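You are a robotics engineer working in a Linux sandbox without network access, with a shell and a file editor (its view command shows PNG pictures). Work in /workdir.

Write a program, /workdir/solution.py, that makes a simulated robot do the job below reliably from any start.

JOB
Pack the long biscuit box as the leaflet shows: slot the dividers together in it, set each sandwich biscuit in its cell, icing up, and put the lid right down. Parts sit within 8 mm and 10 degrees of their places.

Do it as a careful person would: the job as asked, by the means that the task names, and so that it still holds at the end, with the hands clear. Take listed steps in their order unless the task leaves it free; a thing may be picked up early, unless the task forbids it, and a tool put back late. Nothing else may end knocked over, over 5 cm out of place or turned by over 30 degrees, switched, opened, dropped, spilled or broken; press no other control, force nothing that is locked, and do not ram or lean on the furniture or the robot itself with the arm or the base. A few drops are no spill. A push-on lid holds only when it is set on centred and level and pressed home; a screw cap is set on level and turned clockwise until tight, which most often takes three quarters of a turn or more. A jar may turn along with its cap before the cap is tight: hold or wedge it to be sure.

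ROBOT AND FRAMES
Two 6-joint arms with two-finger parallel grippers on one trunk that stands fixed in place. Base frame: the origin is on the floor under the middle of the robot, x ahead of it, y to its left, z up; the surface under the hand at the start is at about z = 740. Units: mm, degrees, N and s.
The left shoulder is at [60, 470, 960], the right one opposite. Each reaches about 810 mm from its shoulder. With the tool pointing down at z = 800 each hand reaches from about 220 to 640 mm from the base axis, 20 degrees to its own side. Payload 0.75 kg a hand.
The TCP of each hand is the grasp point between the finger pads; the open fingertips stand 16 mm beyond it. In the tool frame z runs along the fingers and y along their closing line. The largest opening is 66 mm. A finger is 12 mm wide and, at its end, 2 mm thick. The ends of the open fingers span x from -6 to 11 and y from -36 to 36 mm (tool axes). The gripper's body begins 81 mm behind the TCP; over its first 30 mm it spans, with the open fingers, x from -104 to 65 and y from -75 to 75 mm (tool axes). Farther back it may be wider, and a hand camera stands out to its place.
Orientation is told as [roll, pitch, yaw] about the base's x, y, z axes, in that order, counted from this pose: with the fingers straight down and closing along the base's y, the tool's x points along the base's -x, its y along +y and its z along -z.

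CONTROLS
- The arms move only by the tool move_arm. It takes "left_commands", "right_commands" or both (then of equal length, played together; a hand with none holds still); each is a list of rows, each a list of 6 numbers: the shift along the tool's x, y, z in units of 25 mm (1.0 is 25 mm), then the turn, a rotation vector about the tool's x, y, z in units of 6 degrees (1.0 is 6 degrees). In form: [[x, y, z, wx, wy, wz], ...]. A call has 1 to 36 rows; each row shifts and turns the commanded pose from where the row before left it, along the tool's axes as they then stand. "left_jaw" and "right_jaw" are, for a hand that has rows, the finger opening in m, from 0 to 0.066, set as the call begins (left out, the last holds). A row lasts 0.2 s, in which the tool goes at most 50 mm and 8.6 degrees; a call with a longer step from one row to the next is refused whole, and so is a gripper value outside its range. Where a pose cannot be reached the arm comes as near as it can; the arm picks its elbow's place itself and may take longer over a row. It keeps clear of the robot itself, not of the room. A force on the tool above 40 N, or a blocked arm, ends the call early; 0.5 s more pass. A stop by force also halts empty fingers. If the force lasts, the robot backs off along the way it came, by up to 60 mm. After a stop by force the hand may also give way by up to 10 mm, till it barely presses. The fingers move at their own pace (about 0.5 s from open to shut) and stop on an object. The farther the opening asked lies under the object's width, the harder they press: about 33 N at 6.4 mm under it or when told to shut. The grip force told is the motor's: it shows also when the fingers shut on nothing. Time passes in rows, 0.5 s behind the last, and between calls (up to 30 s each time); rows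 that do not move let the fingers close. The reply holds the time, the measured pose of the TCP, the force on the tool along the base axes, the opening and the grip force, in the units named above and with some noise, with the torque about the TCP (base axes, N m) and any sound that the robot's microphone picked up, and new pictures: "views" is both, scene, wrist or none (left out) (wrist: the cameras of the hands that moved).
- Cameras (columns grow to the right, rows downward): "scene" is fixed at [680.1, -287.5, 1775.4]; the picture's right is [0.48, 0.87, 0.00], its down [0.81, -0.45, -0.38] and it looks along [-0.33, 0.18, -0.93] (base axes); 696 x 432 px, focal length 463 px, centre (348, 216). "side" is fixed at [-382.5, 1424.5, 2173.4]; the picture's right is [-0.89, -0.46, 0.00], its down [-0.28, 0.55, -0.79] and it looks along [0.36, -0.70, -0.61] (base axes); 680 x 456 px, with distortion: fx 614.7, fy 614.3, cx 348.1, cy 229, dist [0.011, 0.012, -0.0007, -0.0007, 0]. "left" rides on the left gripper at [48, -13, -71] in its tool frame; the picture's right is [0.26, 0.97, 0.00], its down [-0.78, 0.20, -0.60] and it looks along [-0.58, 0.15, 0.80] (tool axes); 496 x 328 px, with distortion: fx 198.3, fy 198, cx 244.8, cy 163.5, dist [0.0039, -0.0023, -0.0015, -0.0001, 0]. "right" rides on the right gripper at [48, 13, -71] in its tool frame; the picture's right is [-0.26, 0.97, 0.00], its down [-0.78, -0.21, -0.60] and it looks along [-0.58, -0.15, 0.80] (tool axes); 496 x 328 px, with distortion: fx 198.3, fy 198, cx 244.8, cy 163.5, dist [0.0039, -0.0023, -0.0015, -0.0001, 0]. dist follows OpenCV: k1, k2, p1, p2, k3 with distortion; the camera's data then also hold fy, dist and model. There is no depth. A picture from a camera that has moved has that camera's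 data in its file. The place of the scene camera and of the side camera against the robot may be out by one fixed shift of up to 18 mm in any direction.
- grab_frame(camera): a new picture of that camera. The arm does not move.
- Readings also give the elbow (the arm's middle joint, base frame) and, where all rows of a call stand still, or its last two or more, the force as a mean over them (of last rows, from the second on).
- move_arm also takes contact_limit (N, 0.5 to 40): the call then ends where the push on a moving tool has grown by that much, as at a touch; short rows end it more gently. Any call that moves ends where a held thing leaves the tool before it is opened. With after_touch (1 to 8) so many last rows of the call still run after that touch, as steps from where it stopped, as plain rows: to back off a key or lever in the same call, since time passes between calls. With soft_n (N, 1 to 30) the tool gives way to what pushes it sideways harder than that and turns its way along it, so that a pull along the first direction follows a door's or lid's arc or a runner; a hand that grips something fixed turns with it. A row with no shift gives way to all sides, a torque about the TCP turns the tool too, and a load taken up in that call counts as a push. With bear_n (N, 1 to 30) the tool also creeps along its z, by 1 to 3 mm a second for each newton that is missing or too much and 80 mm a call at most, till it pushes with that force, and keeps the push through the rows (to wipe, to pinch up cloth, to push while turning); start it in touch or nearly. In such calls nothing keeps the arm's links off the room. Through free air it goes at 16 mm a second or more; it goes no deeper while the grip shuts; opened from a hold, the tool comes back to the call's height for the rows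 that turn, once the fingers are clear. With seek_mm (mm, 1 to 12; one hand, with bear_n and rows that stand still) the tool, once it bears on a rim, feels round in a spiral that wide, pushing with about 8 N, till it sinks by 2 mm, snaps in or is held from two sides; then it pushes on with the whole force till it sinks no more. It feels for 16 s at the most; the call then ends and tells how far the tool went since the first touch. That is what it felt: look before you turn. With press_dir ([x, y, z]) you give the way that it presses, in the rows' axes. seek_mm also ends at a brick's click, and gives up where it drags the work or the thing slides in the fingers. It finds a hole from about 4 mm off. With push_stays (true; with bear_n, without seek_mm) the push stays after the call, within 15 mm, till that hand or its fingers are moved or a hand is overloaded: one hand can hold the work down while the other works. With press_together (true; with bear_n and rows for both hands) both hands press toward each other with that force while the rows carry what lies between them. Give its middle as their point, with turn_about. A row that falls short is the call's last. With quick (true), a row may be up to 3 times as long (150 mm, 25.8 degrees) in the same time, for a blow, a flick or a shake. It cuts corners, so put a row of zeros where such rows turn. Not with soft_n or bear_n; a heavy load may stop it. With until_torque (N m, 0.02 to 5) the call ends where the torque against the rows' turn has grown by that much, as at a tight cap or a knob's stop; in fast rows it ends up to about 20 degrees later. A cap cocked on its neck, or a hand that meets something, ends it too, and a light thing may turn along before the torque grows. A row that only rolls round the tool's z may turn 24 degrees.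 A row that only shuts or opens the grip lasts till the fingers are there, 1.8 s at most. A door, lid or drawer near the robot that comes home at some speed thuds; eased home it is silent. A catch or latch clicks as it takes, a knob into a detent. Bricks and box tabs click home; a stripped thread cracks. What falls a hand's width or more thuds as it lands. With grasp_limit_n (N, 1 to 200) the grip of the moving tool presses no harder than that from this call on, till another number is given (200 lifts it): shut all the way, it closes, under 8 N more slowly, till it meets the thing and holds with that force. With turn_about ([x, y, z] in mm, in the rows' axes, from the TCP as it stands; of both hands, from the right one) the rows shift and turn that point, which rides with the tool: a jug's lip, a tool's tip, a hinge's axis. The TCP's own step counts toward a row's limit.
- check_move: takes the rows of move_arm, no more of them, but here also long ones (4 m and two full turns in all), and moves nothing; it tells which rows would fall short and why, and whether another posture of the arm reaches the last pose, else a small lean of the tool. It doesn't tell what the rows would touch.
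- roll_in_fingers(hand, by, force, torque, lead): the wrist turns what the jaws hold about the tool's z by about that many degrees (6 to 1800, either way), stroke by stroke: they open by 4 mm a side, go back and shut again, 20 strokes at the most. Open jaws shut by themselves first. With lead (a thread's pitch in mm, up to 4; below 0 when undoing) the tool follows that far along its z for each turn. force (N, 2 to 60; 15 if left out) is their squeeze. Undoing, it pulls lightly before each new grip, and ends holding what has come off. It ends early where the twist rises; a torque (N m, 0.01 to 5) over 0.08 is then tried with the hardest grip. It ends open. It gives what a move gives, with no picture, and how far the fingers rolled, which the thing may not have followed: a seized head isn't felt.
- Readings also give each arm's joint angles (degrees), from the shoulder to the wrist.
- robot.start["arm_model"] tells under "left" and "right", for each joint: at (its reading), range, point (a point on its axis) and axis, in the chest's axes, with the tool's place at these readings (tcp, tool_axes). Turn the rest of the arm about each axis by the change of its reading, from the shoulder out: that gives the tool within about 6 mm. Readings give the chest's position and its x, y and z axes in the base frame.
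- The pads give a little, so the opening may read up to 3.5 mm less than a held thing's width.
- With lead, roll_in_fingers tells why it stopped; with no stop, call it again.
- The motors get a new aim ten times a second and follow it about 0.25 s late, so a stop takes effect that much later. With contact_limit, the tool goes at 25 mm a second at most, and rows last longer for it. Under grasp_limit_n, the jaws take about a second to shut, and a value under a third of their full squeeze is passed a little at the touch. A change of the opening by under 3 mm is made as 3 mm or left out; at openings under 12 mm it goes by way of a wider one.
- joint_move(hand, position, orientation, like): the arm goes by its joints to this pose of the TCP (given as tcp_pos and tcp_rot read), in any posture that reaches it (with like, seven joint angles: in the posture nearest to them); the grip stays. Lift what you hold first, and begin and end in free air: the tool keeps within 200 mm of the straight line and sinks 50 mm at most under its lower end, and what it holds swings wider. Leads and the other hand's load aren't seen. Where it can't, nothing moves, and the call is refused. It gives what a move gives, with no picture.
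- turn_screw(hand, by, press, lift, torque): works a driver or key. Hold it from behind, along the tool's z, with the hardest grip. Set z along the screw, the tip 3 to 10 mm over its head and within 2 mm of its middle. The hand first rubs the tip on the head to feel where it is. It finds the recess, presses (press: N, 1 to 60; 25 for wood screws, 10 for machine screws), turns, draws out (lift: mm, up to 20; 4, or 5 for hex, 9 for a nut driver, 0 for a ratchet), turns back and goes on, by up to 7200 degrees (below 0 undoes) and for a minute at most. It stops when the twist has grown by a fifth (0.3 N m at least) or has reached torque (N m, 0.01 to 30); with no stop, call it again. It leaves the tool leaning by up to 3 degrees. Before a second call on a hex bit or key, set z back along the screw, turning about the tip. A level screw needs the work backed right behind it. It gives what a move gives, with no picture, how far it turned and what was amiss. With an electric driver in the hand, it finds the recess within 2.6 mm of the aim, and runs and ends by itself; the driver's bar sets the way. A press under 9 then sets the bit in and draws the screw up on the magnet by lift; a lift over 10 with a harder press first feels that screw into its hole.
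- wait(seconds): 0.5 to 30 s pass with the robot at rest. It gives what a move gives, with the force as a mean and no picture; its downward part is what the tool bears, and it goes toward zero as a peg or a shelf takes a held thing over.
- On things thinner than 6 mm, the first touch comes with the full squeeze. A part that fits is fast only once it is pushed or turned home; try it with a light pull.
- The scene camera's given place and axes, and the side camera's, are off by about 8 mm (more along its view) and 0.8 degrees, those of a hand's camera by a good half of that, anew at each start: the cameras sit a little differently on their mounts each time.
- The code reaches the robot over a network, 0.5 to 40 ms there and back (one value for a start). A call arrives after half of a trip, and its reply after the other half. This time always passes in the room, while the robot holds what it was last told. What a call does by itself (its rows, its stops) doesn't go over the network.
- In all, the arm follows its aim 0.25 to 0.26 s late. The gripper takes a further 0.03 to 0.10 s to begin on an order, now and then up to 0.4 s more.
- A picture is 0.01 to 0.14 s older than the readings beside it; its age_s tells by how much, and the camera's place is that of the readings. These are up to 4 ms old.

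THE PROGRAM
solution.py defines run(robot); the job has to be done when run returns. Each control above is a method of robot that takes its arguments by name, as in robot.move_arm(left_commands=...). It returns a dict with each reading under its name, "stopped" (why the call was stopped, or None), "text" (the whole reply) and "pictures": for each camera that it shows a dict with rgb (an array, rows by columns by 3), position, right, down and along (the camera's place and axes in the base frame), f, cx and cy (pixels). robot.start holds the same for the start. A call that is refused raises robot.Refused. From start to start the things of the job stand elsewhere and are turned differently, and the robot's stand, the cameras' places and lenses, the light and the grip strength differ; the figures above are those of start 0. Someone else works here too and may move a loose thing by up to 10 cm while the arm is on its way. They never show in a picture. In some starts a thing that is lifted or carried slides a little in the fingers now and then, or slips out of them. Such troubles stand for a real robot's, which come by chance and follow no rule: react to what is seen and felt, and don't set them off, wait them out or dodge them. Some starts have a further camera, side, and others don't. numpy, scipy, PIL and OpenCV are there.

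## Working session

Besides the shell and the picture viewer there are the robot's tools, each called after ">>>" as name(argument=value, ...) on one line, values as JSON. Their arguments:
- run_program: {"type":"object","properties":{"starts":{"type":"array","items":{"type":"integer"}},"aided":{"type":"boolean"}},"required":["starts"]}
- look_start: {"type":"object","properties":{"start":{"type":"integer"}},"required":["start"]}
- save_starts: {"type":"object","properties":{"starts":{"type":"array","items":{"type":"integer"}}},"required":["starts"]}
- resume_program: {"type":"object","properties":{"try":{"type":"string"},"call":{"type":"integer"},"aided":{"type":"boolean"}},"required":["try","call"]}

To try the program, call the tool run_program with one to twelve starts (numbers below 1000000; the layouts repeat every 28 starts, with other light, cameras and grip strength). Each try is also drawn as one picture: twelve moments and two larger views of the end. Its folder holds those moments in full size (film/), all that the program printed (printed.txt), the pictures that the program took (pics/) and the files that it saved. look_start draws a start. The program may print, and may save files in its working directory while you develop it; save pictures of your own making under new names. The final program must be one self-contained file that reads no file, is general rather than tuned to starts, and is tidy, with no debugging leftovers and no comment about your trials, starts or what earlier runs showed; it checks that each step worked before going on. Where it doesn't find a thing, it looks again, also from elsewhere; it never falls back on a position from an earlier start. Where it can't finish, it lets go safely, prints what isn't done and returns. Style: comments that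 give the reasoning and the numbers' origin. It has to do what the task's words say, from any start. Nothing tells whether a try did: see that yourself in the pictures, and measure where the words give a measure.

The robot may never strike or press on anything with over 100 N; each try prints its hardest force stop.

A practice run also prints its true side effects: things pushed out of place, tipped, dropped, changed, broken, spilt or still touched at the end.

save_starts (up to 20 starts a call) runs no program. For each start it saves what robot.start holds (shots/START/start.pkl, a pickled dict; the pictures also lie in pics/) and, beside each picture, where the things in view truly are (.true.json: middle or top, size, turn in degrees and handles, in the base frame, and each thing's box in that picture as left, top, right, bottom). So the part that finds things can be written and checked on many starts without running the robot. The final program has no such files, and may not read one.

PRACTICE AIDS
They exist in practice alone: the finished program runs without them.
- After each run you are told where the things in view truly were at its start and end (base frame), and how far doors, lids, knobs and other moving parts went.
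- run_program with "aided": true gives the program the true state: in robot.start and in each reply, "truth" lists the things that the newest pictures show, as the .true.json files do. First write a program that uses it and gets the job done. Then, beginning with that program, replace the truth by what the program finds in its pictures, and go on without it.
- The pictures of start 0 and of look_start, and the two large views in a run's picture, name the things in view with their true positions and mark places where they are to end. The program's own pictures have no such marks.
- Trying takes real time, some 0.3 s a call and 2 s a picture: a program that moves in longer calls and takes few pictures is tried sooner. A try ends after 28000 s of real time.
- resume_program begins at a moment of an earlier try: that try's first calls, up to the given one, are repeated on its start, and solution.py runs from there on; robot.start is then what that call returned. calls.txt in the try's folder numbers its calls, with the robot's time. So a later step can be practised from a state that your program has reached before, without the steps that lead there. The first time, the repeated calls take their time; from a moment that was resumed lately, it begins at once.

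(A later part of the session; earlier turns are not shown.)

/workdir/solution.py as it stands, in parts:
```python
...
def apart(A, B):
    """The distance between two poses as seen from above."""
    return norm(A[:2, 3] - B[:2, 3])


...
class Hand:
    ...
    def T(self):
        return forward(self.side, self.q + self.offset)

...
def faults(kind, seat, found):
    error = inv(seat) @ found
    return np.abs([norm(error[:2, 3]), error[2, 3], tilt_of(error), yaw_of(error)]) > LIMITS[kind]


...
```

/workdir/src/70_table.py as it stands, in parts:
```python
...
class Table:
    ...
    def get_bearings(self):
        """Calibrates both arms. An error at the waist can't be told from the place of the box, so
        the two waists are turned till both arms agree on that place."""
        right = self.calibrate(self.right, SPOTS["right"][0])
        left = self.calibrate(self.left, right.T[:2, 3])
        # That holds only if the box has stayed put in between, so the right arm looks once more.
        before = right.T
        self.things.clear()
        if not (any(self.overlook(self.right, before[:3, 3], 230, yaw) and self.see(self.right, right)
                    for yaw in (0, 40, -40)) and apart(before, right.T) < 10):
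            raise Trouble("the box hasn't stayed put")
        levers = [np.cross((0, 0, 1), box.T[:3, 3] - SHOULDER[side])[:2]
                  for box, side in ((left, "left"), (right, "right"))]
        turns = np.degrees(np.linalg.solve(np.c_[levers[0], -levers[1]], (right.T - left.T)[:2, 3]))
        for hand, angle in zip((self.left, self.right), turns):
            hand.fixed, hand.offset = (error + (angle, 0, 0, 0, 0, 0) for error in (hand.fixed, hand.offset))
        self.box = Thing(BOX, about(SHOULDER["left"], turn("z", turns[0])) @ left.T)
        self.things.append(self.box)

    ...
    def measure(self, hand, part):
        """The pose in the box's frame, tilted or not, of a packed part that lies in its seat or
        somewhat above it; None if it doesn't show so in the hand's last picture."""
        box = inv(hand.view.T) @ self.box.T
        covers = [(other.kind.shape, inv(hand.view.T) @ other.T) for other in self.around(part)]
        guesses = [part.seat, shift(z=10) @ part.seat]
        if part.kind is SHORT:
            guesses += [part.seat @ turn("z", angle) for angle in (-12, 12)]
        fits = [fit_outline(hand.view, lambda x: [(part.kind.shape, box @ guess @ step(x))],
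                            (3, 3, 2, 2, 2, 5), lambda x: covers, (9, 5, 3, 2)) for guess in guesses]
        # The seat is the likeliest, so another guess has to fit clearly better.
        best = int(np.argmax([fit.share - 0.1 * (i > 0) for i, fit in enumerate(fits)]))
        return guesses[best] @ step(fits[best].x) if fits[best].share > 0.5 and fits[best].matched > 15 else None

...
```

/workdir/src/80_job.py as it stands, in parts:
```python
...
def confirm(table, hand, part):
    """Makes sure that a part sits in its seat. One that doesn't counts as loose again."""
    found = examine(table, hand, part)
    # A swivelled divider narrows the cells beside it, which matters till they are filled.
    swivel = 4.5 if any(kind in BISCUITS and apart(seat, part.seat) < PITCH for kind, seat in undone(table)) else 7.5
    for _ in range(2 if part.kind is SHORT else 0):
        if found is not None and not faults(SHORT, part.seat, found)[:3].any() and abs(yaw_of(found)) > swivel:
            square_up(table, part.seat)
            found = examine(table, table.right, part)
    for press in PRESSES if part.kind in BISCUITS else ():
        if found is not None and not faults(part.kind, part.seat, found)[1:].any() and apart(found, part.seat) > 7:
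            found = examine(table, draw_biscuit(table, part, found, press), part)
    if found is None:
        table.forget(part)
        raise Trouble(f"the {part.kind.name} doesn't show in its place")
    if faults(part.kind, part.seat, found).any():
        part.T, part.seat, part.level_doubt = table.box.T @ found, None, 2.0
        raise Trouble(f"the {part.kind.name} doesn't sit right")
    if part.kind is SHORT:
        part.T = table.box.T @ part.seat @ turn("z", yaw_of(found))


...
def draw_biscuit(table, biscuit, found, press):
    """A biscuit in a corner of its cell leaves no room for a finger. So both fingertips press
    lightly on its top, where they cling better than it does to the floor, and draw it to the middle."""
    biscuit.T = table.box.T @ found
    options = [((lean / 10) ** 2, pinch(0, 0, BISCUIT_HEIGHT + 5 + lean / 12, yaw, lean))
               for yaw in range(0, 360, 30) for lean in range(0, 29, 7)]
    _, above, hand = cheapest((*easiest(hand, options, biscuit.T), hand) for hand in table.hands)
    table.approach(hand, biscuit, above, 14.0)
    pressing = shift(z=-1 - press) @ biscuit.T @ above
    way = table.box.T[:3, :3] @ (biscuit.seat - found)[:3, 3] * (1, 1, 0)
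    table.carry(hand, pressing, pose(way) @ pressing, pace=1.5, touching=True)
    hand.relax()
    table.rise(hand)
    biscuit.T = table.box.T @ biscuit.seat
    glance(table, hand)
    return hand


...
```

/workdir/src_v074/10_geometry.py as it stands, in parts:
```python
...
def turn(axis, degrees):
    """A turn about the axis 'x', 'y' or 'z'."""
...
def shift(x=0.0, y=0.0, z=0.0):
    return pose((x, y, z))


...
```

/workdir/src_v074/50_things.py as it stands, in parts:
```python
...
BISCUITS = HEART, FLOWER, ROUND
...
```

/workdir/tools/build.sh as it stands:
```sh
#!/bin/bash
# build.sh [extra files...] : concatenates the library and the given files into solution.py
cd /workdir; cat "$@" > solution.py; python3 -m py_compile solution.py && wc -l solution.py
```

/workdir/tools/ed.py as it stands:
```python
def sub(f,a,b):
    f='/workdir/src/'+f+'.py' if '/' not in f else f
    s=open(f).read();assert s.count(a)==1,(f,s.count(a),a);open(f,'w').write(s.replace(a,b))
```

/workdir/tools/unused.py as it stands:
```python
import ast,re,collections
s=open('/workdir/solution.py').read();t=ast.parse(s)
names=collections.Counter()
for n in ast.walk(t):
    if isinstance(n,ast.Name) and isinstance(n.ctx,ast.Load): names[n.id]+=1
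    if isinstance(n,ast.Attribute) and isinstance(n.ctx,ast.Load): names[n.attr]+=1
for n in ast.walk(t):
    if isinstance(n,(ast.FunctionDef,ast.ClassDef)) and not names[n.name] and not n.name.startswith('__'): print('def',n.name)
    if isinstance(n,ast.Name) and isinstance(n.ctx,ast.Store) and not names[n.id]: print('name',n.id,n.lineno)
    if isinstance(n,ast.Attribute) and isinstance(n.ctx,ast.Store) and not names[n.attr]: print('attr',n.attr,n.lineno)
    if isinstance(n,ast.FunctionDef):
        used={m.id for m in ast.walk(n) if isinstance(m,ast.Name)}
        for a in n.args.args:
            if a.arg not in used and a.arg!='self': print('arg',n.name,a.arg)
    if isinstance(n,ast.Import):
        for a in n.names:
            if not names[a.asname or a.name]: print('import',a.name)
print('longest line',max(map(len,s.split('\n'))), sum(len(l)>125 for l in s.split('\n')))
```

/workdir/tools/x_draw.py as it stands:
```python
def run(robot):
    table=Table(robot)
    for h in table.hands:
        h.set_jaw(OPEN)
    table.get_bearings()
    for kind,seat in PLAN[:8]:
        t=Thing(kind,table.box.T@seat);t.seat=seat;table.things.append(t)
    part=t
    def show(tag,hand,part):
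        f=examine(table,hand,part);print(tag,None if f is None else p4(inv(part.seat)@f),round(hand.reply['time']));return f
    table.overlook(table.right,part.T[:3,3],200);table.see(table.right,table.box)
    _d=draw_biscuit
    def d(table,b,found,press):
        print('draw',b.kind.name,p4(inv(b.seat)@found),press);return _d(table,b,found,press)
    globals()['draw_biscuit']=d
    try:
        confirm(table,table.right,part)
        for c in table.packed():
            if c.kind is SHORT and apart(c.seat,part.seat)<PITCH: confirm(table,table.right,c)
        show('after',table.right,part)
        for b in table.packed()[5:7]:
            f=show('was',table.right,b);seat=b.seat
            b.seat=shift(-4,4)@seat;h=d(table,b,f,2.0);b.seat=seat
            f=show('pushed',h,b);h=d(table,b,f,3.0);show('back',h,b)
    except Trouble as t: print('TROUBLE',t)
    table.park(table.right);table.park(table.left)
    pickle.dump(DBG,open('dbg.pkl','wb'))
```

>>> resume_program(try="083_start280", call=278)

```text
start 280: the program ran to its end; ended at 514 s after 33 calls; force stops 0; side effects: none; picture: runs/085_start280/film.png
truly, at the start (base frame, mm): long biscuit box middle [369.0, -132.0, 757.0], turned -98.0 degrees; long divider middle [331.0, -439.0, 759.0], turned -90.0 degrees; short divider middle [460.0, -364.0, 759.0], turned 0.0 degrees; short divider middle [461.0, -414.0, 759.0], turned 0.0 degrees; short divider middle [461.0, -464.0, 759.0], turned 0.0 degrees; short divider middle [461.0, -514.0, 759.0], turned 0.0 degrees; heart sandwich biscuit middle [370.0, 106.0, 754.0], turned -93.0 degrees; flower sandwich biscuit middle [311.0, 242.0, 754.0], turned -93.0 degrees; round sandwich biscuit middle [505.0, 165.0, 754.0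], turned -93.0 degrees; heart sandwich biscuit middle [377.0, 238.0, 754.0], turned -93.0 degrees; flower sandwich biscuit middle [436.0, 103.0, 754.0], turned -93.0 degrees; flower sandwich biscuit middle [308.0, 176.0, 754.0], turned -93.0 degrees; heart sandwich biscuit middle [443.0, 234.0, 754.0], turned -93.0 degrees; round sandwich biscuit middle [502.0, 99.0, 754.0], turned -93.0 degrees; flower sandwich biscuit middle [374.0, 172.0, 754.0], turned -93.0 degrees; heart sandwich biscuit middle [304.0, 110.0, 754.0], turned -93.0 degrees
truly, at the end (base frame, mm): long biscuit box middle [372.0, -126.0, 757.0], turned -98.0 degrees; long divider middle [372.0, -127.0, 757.0], turned -98.0 degrees; short divider middle [361.0, -204.0, 757.0], turned -8.0 degrees; short divider middle [368.0, -153.0, 757.0], turned -18.0 degrees; short divider middle [375.0, -101.0, 757.0], turned -8.0 degrees; short divider middle [382.0, -50.0, 757.0], turned -8.0 degrees; heart sandwich biscuit middle [370.0, 106.0, 754.0], turned -93.0 degrees; flower sandwich biscuit middle [311.0, 242.0, 754.0], turned -93.0 degrees; round sandwich biscuit middle [402.0, -143.0, 754.0], turned -88.0 degrees; heart sandwich biscuit middle [377.0, 238.0, 754.0], turned -93.0 degrees; flower sandwich biscuit middle [402.0, -77.0, 754.0], turned -98.0 degrees; flower sandwich biscuit middle [308.0, 176.0, 754.0], turned -93.0 degrees; heart sandwich biscuit middle [443.0, 234.0, 754.0], turned -93.0 degrees; round sandwich biscuit middle [502.0, 99.0, 754.0], turned -93.0 degrees; flower sandwich biscuit middle [374.0, 172.0, 754.0], turned -93.0 degrees; heart sandwich biscuit middle [410.0, -28.0, 754.0], turned -96.0 degrees
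TROUBLE the round biscuit doesn't sit right
```

```bash
cd /workdir && cp final_074.py solution.py
```

```text
(no output)
```

```bash
cd /workdir && grep -v '  mv ' runs/085_start280/log.txt | tail -32 | cut -c1-150; grep -n "def fit_outline" -A45 src/30_vision.py
```

```text
      -> box [376.2 -131.2 740.0] yaw -8.07 tilt 0.00 0.00 off [ 0.03 -0.08 -0.07 -1.47  0.34  0.49]
look 10 right t=499.4 open 65.9 sq 0.1 [387.0 -132.7 843.5] yaw 0.31 tilt 0.21 -0.09
   fit 14 locate box m323 s0.80 pic 10 
   fit 15 locate box m249 s0.60 pic 10 
   fit 16 locate box m323 s0.80 pic 10 
      -> box [375.5 -131.3 740.0] yaw -7.44 tilt 0.00 0.00 off [ 0.42 -0.1  -0.08 -2.    0.39  0.48]
   fit 17 measure round biscuit m6 s0.08 pic 10 [-1.42 -0.86 -0.22  0.12 -0.16 -0.  ]
   fit 18 measure round biscuit m38 s0.53 pic 10 [ 2.69 -8.89  1.02  1.17  0.64 -0.62]
   MEASURED round biscuit [2.7 -8.9 11.0] yaw -0.62 tilt 1.16 0.65
look 11 right t=501.8 open 65.9 sq 0.1 [386.6 -134.4 843.8] yaw -0.10 tilt -0.00 0.16
   fit 19 locate box m325 s0.78 pic 11 
   fit 20 locate box m158 s0.38 pic 11 
   fit 21 locate box m324 s0.78 pic 11 
      -> box [375.2 -131.4 740.0] yaw -7.55 tilt 0.00 0.00 off [ 0.42 -0.1  -0.08 -1.98  0.4   0.48]
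   fit 22 measure round biscuit m2 s0.03 pic 11 [-0.2   0.05 -0.06 -0.01 -0.   -0.08]
   fit 23 measure round biscuit m35 s0.49 pic 11 [ 3.05 -9.72  0.68  1.55  0.61 -0.79]
   MEASURED round biscuit None
look 12 right t=505.9 open 65.9 sq 0.1 [392.4 -144.0 844.2] yaw 49.97 tilt 0.08 -0.33
   fit 24 locate box m269 s0.82 pic 12 
      -> box [375.7 -131.2 740.0] yaw -7.11 tilt 0.00 0.00 off [ 0.42 -0.17 -0.11 -2.43  0.44  0.48]
   fit 25 measure round biscuit m5 s0.07 pic 12 [-1.2  -0.77 -0.28  0.1  -0.1   0.15]
   fit 26 measure round biscuit m2 s0.03 pic 12 [ 0.06 -0.46  0.01  0.08 -0.03  0.04]
   MEASURED round biscuit None
look 13 right t=510.8 open 65.9 sq 0.0 [389.4 -124.9 843.3] yaw -35.10 tilt -0.04 0.47
   fit 27 locate box m304 s0.78 pic 13 
   fit 28 locate box m304 s0.78 pic 13 
   fit 29 locate box m302 s0.78 pic 13 
      -> box [373.2 -130.3 740.0] yaw -7.68 tilt 0.00 0.00 off [ 0.41 -0.07 -0.08 -1.41  0.22  0.48]
   fit 30 measure round biscuit m7 s0.10 pic 13 [-1.35 -2.47  0.25  0.31 -0.18 -0.29]
   fit 31 measure round biscuit m38 s0.53 pic 13 [ 3.63 -8.52  0.86  1.52  0.66  0.91]
   MEASURED round biscuit [3.6 -8.5 10.9] yaw 0.91 tilt 1.52 0.65
TROUBLE the round biscuit doesn't sit right
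220:def fit_outline(view, place, sigma, others=lambda x: [], reaches=(12, 6, 3, 2), start=None):
221-    """Finds the parameters x that lay the outlines of place(x) on the picture's edges.
222-
223-    place(x) lists (shape, pose in the camera's frame), and others(x) what else may be in the
224-    way; x is expected within sigma of zero.
225-    The search narrows through reaches (pixels), and stray edges are weighted out.
226-    """
227-    sigma = np.asarray(sigma, float)
228-    x = np.zeros(len(sigma)) if start is None else np.array(start, float)
229-    information, matched, expected = np.zeros((len(x), len(x))), 0, 0
230-    for reach in reaches:
231-        placed = place(x)
232-        found, expected = [], 0
233-        for i, (shape, T) in enumerate(placed):
234-            points, tangents = shape.outline(view, T, others(x) + placed[:i] + placed[i + 1:])
235-            pixels, out = normals(view, T, points, tangents)
236-            offset, clear = find_edges(view, shape.colour, pixels, out, reach)
237-            good = clear > 0.25
238-            found.append((points[good], out[good], (pixels + offset[:, None] * out)[good], clear[good]))
239-            expected += len(points)
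240-        trust = np.concatenate([f[3] for f in found])
241-        if len(trust) < 6:
242-            return Fit(x, information * 0, 0, expected)
243-
244-        def misses(v):
245-            return np.concatenate([((view.project(apply(T, points)) - edge) * out).sum(axis=1)
246-                                   for (_, T), (points, out, edge, _) in zip(place(v), found)])
247-
248-        for scale in (reach / 2, reach / 4, reach / 6):
249-            miss = misses(x)
250-            J = np.stack([(misses(x + 0.01 * e) - miss) / 0.01 for e in np.eye(len(x))], axis=1)
251-            # Neighbouring points share their errors, so each counts as if it were 1 px uncertain.
252-            weight = trust / (1 + (miss / max(scale, 0.5)) ** 2) ** 2
253-            information = J.T @ (J * weight[:, None])
254-            x = x - np.linalg.solve(information + np.diag(sigma ** -2.0),
255-                                    J.T @ (weight * miss) + x / sigma ** 2)
256-        matched = int((np.abs(misses(x)) < 1.0).sum())
257-    return Fit(x, information, matched, expected)
258-
259-
260-class Contour(Shape):
261-    """A shape whose outline is given point by point, each with a point inside the shape."""
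262-
263-    def __init__(self, colour, solid, points, tangents, insides, dome=0.0):
264-        super().__init__(colour, [solid], spacing=100.0)
265-        self.points, self.tangents, self.insides, self.dome = points, tangents, insides, dome
```

```bash
cd /workdir && python3 - <<'EOF'
exec(open('/workdir/tools/ed.py').read())
sub('70_table','''            guesses += [part.seat @ turn("z", angle) for angle in (-12, 12)]
''','''            guesses += [part.seat @ turn("z", angle) for angle in (-12, 12)]
        if part.kind in BISCUITS:
            # The corners of its cell, which a swivelled divider draws out lengthwise.
            guesses += [shift(x, y) @ part.seat for x in (-5, 5) for y in (-9, 9)]
''')
sub('70_table','''        """The pose in the box's frame, tilted or not, of a packed part that lies in its seat or
        somewhat above it; None if it doesn't show so in the hand's last picture."""''','''        """The pose in the box's frame, tilted or not, of a packed part that lies in its seat or
        near it; None if it doesn't show so in the hand's last picture."""''')
EOF
grep -n "^def shift" -A3 src/10_geometry.py; sed -i 's/for b in table.packed()\[5:7\]:/for b in table.packed()[6:7]:/' tools/x_draw.py; tools/build.sh src/*.py tools/debug.py tools/x_draw.py
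```

```text
43:def shift(x=0.0, y=0.0, z=0.0):
44-    return pose((x, y, z))
45-
46-
1810 solution.py
```

>>> resume_program(try="083_start280", call=278)

```text
start 280: the program ran to its end; ended at 587 s after 81 calls; force stops 0; side effects: none; picture: runs/086_start280/film.png
truly, at the start (base frame, mm): long biscuit box middle [369.0, -132.0, 757.0], turned -98.0 degrees; long divider middle [331.0, -439.0, 759.0], turned -90.0 degrees; short divider middle [460.0, -364.0, 759.0], turned 0.0 degrees; short divider middle [461.0, -414.0, 759.0], turned 0.0 degrees; short divider middle [461.0, -464.0, 759.0], turned 0.0 degrees; short divider middle [461.0, -514.0, 759.0], turned 0.0 degrees; heart sandwich biscuit middle [370.0, 106.0, 754.0], turned -93.0 degrees; flower sandwich biscuit middle [311.0, 242.0, 754.0], turned -93.0 degrees; round sandwich biscuit middle [505.0, 165.0, 754.0], turned -93.0 degrees; heart sandwich biscuit middle [377.0, 238.0, 754.0], turned -93.0 degrees; flower sandwich biscuit middle [436.0, 103.0, 754.0], turned -93.0 degrees; flower sandwich biscuit middle [308.0, 176.0, 754.0], turned -93.0 degrees; heart sandwich biscuit middle [443.0, 234.0, 754.0], turned -93.0 degrees; round sandwich biscuit middle [502.0, 99.0, 754.0], turned -93.0 degrees; flower sandwich biscuit middle [374.0, 172.0, 754.0], turned -93.0 degrees; heart sandwich biscuit middle [304.0, 110.0, 754.0], turned -93.0 degrees
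truly, at the end (base frame, mm): long biscuit box middle [371.0, -127.0, 757.0], turned -98.0 degrees; long divider middle [372.0, -128.0, 757.0], turned -98.0 degrees; short divider middle [361.0, -205.0, 757.0], turned -8.0 degrees; short divider middle [369.0, -153.0, 757.0], turned -8.0 degrees; short divider middle [375.0, -102.0, 757.0], turned -8.0 degrees; short divider middle [382.0, -50.0, 757.0], turned -8.0 degrees; heart sandwich biscuit middle [370.0, 106.0, 754.0], turned -93.0 degrees; flower sandwich biscuit middle [311.0, 242.0, 754.0], turned -93.0 degrees; round sandwich biscuit middle [400.0, -136.0, 754.0], turned -89.0 degrees; heart sandwich biscuit middle [377.0, 238.0, 754.0], turned -93.0 degrees; flower sandwich biscuit middle [403.0, -78.0, 754.0], turned -98.0 degrees; flower sandwich biscuit middle [308.0, 176.0, 754.0], turned -93.0 degrees; heart sandwich biscuit middle [443.0, 234.0, 754.0], turned -93.0 degrees; round sandwich biscuit middle [502.0, 99.0, 754.0], turned -93.0 degrees; flower sandwich biscuit middle [374.0, 172.0, 754.0], turned -93.0 degrees; heart sandwich biscuit middle [410.0, -28.0, 754.0], turned -96.0 degrees
draw round biscuit [6.0 -11.8 0.2] yaw 3.12 tilt 0.31 0.31 2.0
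after [3.3 -3.7 0.5] yaw 1.74 tilt 0.42 1.08 546
was [-2.7 1.5 0.2] yaw 0.21 tilt -0.55 -0.22 549
draw flower [1.3 -2.5 0.2] yaw 0.21 tilt -0.55 -0.22 2.0
pushed [-3.1 1.3 0.5] yaw -0.39 tilt -1.52 0.00 566
draw flower [-3.1 1.3 0.5] yaw -0.39 tilt -1.52 0.00 3.0
back [-2.2 1.1 0.9] yaw -0.74 tilt -1.47 -0.13 584
```

```bash
cd /workdir && cp final_074.py solution.py; grep -v '   fit \|-> box' runs/086_start280/log.txt | tail -n +22 | cut -c1-110 | sed 's/ str .*//; s/      mv //' | head -70
```

```text
look 10 right t=499.6 open 65.9 sq 0.1 [386.2 -131.9 843.7] yaw 0.10 tilt 0.08 -0.17
   MEASURED round biscuit [6.1 -11.9 0.2] yaw 3.99 tilt 0.21 0.31
r by [-0.13 -0.93  0.46] err [ 0.38  2.5  -0.6 ]
look 11 right t=502.1 open 65.9 sq 0.1 [387.0 -131.3 843.5] yaw 0.03 tilt 0.27 -0.30
   MEASURED round biscuit [6.0 -11.8 0.2] yaw 3.12 tilt 0.31 0.31
r by [ 19.36 -13.15 -46.45] err [-0.31  0.72  0.28]
look 12 right t=507.1 open 65.9 sq 0.0 [406.0 -143.4 797.6] yaw 55.67 tilt 0.60 -0.41
      -> round biscuit [402.8 -144.3 743.8] yaw -1.47 tilt 0.32 0.29 off [ 0.53 -0.01 -0.09 -1.93  0.23  0.57]
r by [ -2.23   0.94 -15.36] err [-0.25 -0.19 -1.51]
r by [  0.25   0.19 -14.49] err [-0.37  0.8  -1.94]
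r by [-4.05 11.72 -1.06] err [ 0.58 -0.64  0.57]
r by [ 0.    0.   25.76] err [ 0.24 -0.05  0.95]
look 13 right t=519.7 open 65.9 sq 0.1 [401.0 -129.4 789.9] yaw 58.40 tilt 0.46 -0.39
   MEASURED round biscuit [3.4 -5.1 1.2] yaw 6.79 tilt -1.04 0.45
   MEASURED short divider [0.0 1.0 -0.8] yaw 0.17 tilt 1.08 0.23
   MEASURED short divider [-0.4 -0.5 -0.0] yaw -10.63 tilt -0.85 0.13
r by [-44.87 -24.11  53.27] err [-0.56  0.74  1.37]
look 14 right t=524.0 open 65.9 sq 0.0 [355.2 -152.4 845.5] yaw -0.52 tilt 0.18 0.45
   MEASURED short divider [-1.0 0.2 -0.1] yaw -10.20 tilt 0.00 0.09
r by [  2.89  -1.41 -47.92] err [0.27 0.55 0.64]
look 15 right t=527.5 open 65.9 sq 0.0 [357.0 -153.7 797.9] yaw -7.54 tilt -0.12 -0.17
r by [ -0.17  -0.62 -15.86] err [0.29 1.63 0.01]
r by [-0.29 -1.63 -0.01] err [ 1.41 -1.81 -0.47]
r by [-1.41  1.81  0.47] err [ 0.74 -0.46 -0.97]
r by [ -0.74   0.46 -15.03] err [ 0.15  0.19 -0.2 ]
shut right 0.8 33.0 () 1 [357.0 -154.6 765.0] yaw -7.54 tilt 0.12 -0.04
r by [ 0.    0.   23.27] err [-0.64 -0.87 -1.75]
look 16 right t=546.2 open 65.6 sq 0.0 [356.7 -154.9 788.1] yaw -7.52 tilt -0.10 -0.01
   MEASURED short divider [-0.3 0.2 -0.1] yaw -0.08 tilt 0.58 0.12
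   MEASURED round biscuit [3.3 -3.7 0.5] yaw 1.74 tilt 0.42 1.08
   MEASURED flower None
r by [34.57 72.52 55.78] err [ 0.47 -1.87 -1.42]
look 17 right t=549.0 open 65.6 sq 0.0 [392.7 -83.2 843.2] yaw -0.14 tilt -0.35 0.21
   MEASURED flower [-2.7 1.5 0.2] yaw 0.21 tilt -0.55 -0.22
r by [ 13.35   5.27 -45.07] err [ 0.16 -0.04 -1.1 ]
look 18 right t=553.5 open 65.6 sq 0.0 [406.5 -78.3 797.1] yaw 52.51 tilt -0.55 0.43
      -> flower [404.4 -77.8 743.7] yaw -8.23 tilt -0.55 -0.22 off [ 0.53  0.03 -0.09 -1.82  0.03  0.54]
r by [ -1.33   1.94 -14.7 ] err [0.35 0.47 0.89]
r by [ -0.35  -0.47 -16.89] err [-1.59 -0.89 -0.13]
r by [1.59 0.89 0.13] err [-0.21 -0.09  0.39]
r by [-0.76  2.73 -3.39] err [ 0.3 -1.1  0.9]
r by [ 0.    0.   25.19] err [ 0.34 -0.09  1.83]
look 19 right t=565.7 open 65.6 sq 0.0 [404.7 -74.6 790.7] yaw 51.53 tilt -0.66 0.24
   MEASURED flower [-3.1 1.3 0.5] yaw -0.39 tilt -1.52 0.00
r by [ 0.72 -2.29  6.2 ] err [-0.72  0.99  2.83]
look 20 right t=568.8 open 65.6 sq 0.0 [406.9 -75.9 800.3] yaw 52.30 tilt -0.62 1.13
      -> flower [405.9 -79.9 744.1] yaw -7.61 tilt -1.52 0.00 off [ 0.53 -0.   -0.1  -2.49  0.07  0.55]
r by [  0.13  -2.21 -18.52] err [-0.8   0.85 -1.26]
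r by [ 0.8  -0.85  1.26] err [-1.06 -0.33 -0.85]
r by [1.06 0.33 0.85] err [-0.56  0.06 -0.65]
r by [  0.56  -0.06 -15.35] err [-0.31 -1.21  0.05]
r by [ 3.18 -0.47 -4.05] err [-0.77  0.94  1.65]
r by [ 0.    0.   25.02] err [-0.2  -0.85  0.5 ]
look 21 right t=583.8 open 65.9 sq 0.0 [409.8 -78.6 790.6] yaw 52.52 tilt -0.77 1.52
   MEASURED flower [-2.2 1.1 0.9] yaw -0.74 tilt -1.47 -0.13
r by [ -90.32 -360.95  150.3 ] err [-0.03  0.91  1.53]
```

```bash
cd /workdir && python3 - <<'EOF'
exec(open('/workdir/tools/ed.py').read())
sub('80_job','''    way = table.box.T[:3, :3] @ (biscuit.seat - found)[:3, 3] * (1, 1, 0)
''','''    # The biscuit trails the arm's aim, so the stroke is a third longer than its way.
    way = table.box.T[:3, :3] @ (biscuit.seat - found)[:3, 3] * (1.33, 1.33, 0)
''')
sub('80_job','''        if found is not None and not faults(part.kind, part.seat, found)[1:].any() and apart(found, part.seat) > 7:
''','''        # A picture may err by 1.5 mm, so a biscuit that seems just within the 8 mm is centred too.
        if found is not None and not faults(part.kind, part.seat, found)[1:].any() and apart(found, part.seat) > 6.5:
''')
sub('80_job','''    lightly on its top, where they cling better than it does to the floor, and draw it to the middle."""''','''    lightly on its top, where they cling better than it does to the floor, and draw it to the middle.
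    Gives the hand that did it."""''')
sub('70_table','''        # That holds only if the box has stayed put in between, so the right arm looks once more.
''','''        # The box has to have stayed put in between, so the right arm looks once more.
''')
EOF
tools/build.sh src/*.py && python3 tools/unused.py 2>&1 | tail -5; awk 'length>120' solution.py | wc -l; diff final_074.py solution.py; cp solution.py final_087.py; md5sum solution.py
```

```text
1699 solution.py
name _ 1698
name _ 378
name _ 378
name _ 1487
longest line 119 0
0
1101c1101,1107
<         left = self.box = self.calibrate(self.left, right.T[:2, 3])
---
>         left = self.calibrate(self.left, right.T[:2, 3])
>         # The box has to have stayed put in between, so the right arm looks once more.
>         before = right.T
>         self.things.clear()
>         if not (any(self.overlook(self.right, before[:3, 3], 230, yaw) and self.see(self.right, right)
>                     for yaw in (0, 40, -40)) and apart(before, right.T) < 10):
>             raise Trouble("the box hasn't stayed put")
1105,1109c1111,1114
<         # A greater difference than the waists can have means that the box was moved in between.
<         if np.abs(turns).max() < 3.5 * FIXED_ERROR[0]:
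<             for hand, angle in zip((self.left, self.right), turns):
<                 hand.fixed = hand.offset = hand.offset + (angle, 0, 0, 0, 0, 0)
<             self.box.T = about(SHOULDER["left"], turn("z", turns[0])) @ left.T
---
>         for hand, angle in zip((self.left, self.right), turns):
>             hand.fixed, hand.offset = (error + (angle, 0, 0, 0, 0, 0) for error in (hand.fixed, hand.offset))
>         self.box = Thing(BOX, about(SHOULDER["left"], turn("z", turns[0])) @ left.T)
>         self.things.append(self.box)
1204c1209
<         somewhat above it; None if it doesn't show so in the hand's last picture."""
---
>         near it; None if it doesn't show so in the hand's last picture."""
1209a1215,1217
>         if part.kind in BISCUITS:
>             # The corners of its cell, which a swivelled divider draws out lengthwise.
>             guesses += [shift(x, y) @ part.seat for x in (-5, 5) for y in (-9, 9)]
1278a1287,1290
>     for press in PRESSES if part.kind in BISCUITS else ():
>         # A picture may err by 1.5 mm, so a biscuit that seems just within the 8 mm is centred too.
>         if found is not None and not faults(part.kind, part.seat, found)[1:].any() and apart(found, part.seat) > 6.5:
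>             found = examine(table, draw_biscuit(table, part, found, press), part)
1409a1422,1423
> # How far (mm) the fingertips are aimed under a biscuit's top to draw it along. The arm gives 1 mm a newton.
> PRESSES = 2.0, 3.0, 4.0
1550a1565,1584
> 
> 
> def draw_biscuit(table, biscuit, found, press):
>     """A biscuit in a corner of its cell leaves no room for a finger. So both fingertips press
>     lightly on its top, where they cling better than it does to the floor, and draw it to the middle.
>     Gives the hand that did it."""
>     biscuit.T = table.box.T @ found
>     options = [((lean / 10) ** 2, pinch(0, 0, BISCUIT_HEIGHT + 5 + lean / 12, yaw, lean))
>                for yaw in range(0, 360, 30) for lean in range(0, 29, 7)]
>     _, above, hand = cheapest((*easiest(hand, options, biscuit.T), hand) for hand in table.hands)
>     table.approach(hand, biscuit, above, 14.0)
>     pressing = shift(z=-1 - press) @ biscuit.T @ above
>     # The biscuit trails the arm's aim, so the stroke is a third longer than its way.
>     way = table.box.T[:3, :3] @ (biscuit.seat - found)[:3, 3] * (1.33, 1.33, 0)
>     table.carry(hand, pressing, pose(way) @ pressing, pace=1.5, touching=True)
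>     hand.relax()
>     table.rise(hand)
>     biscuit.T = table.box.T @ biscuit.seat
>     glance(table, hand)
>     return hand
a486b310e1c51cfbe03c55ef63a47c84  solution.py
```

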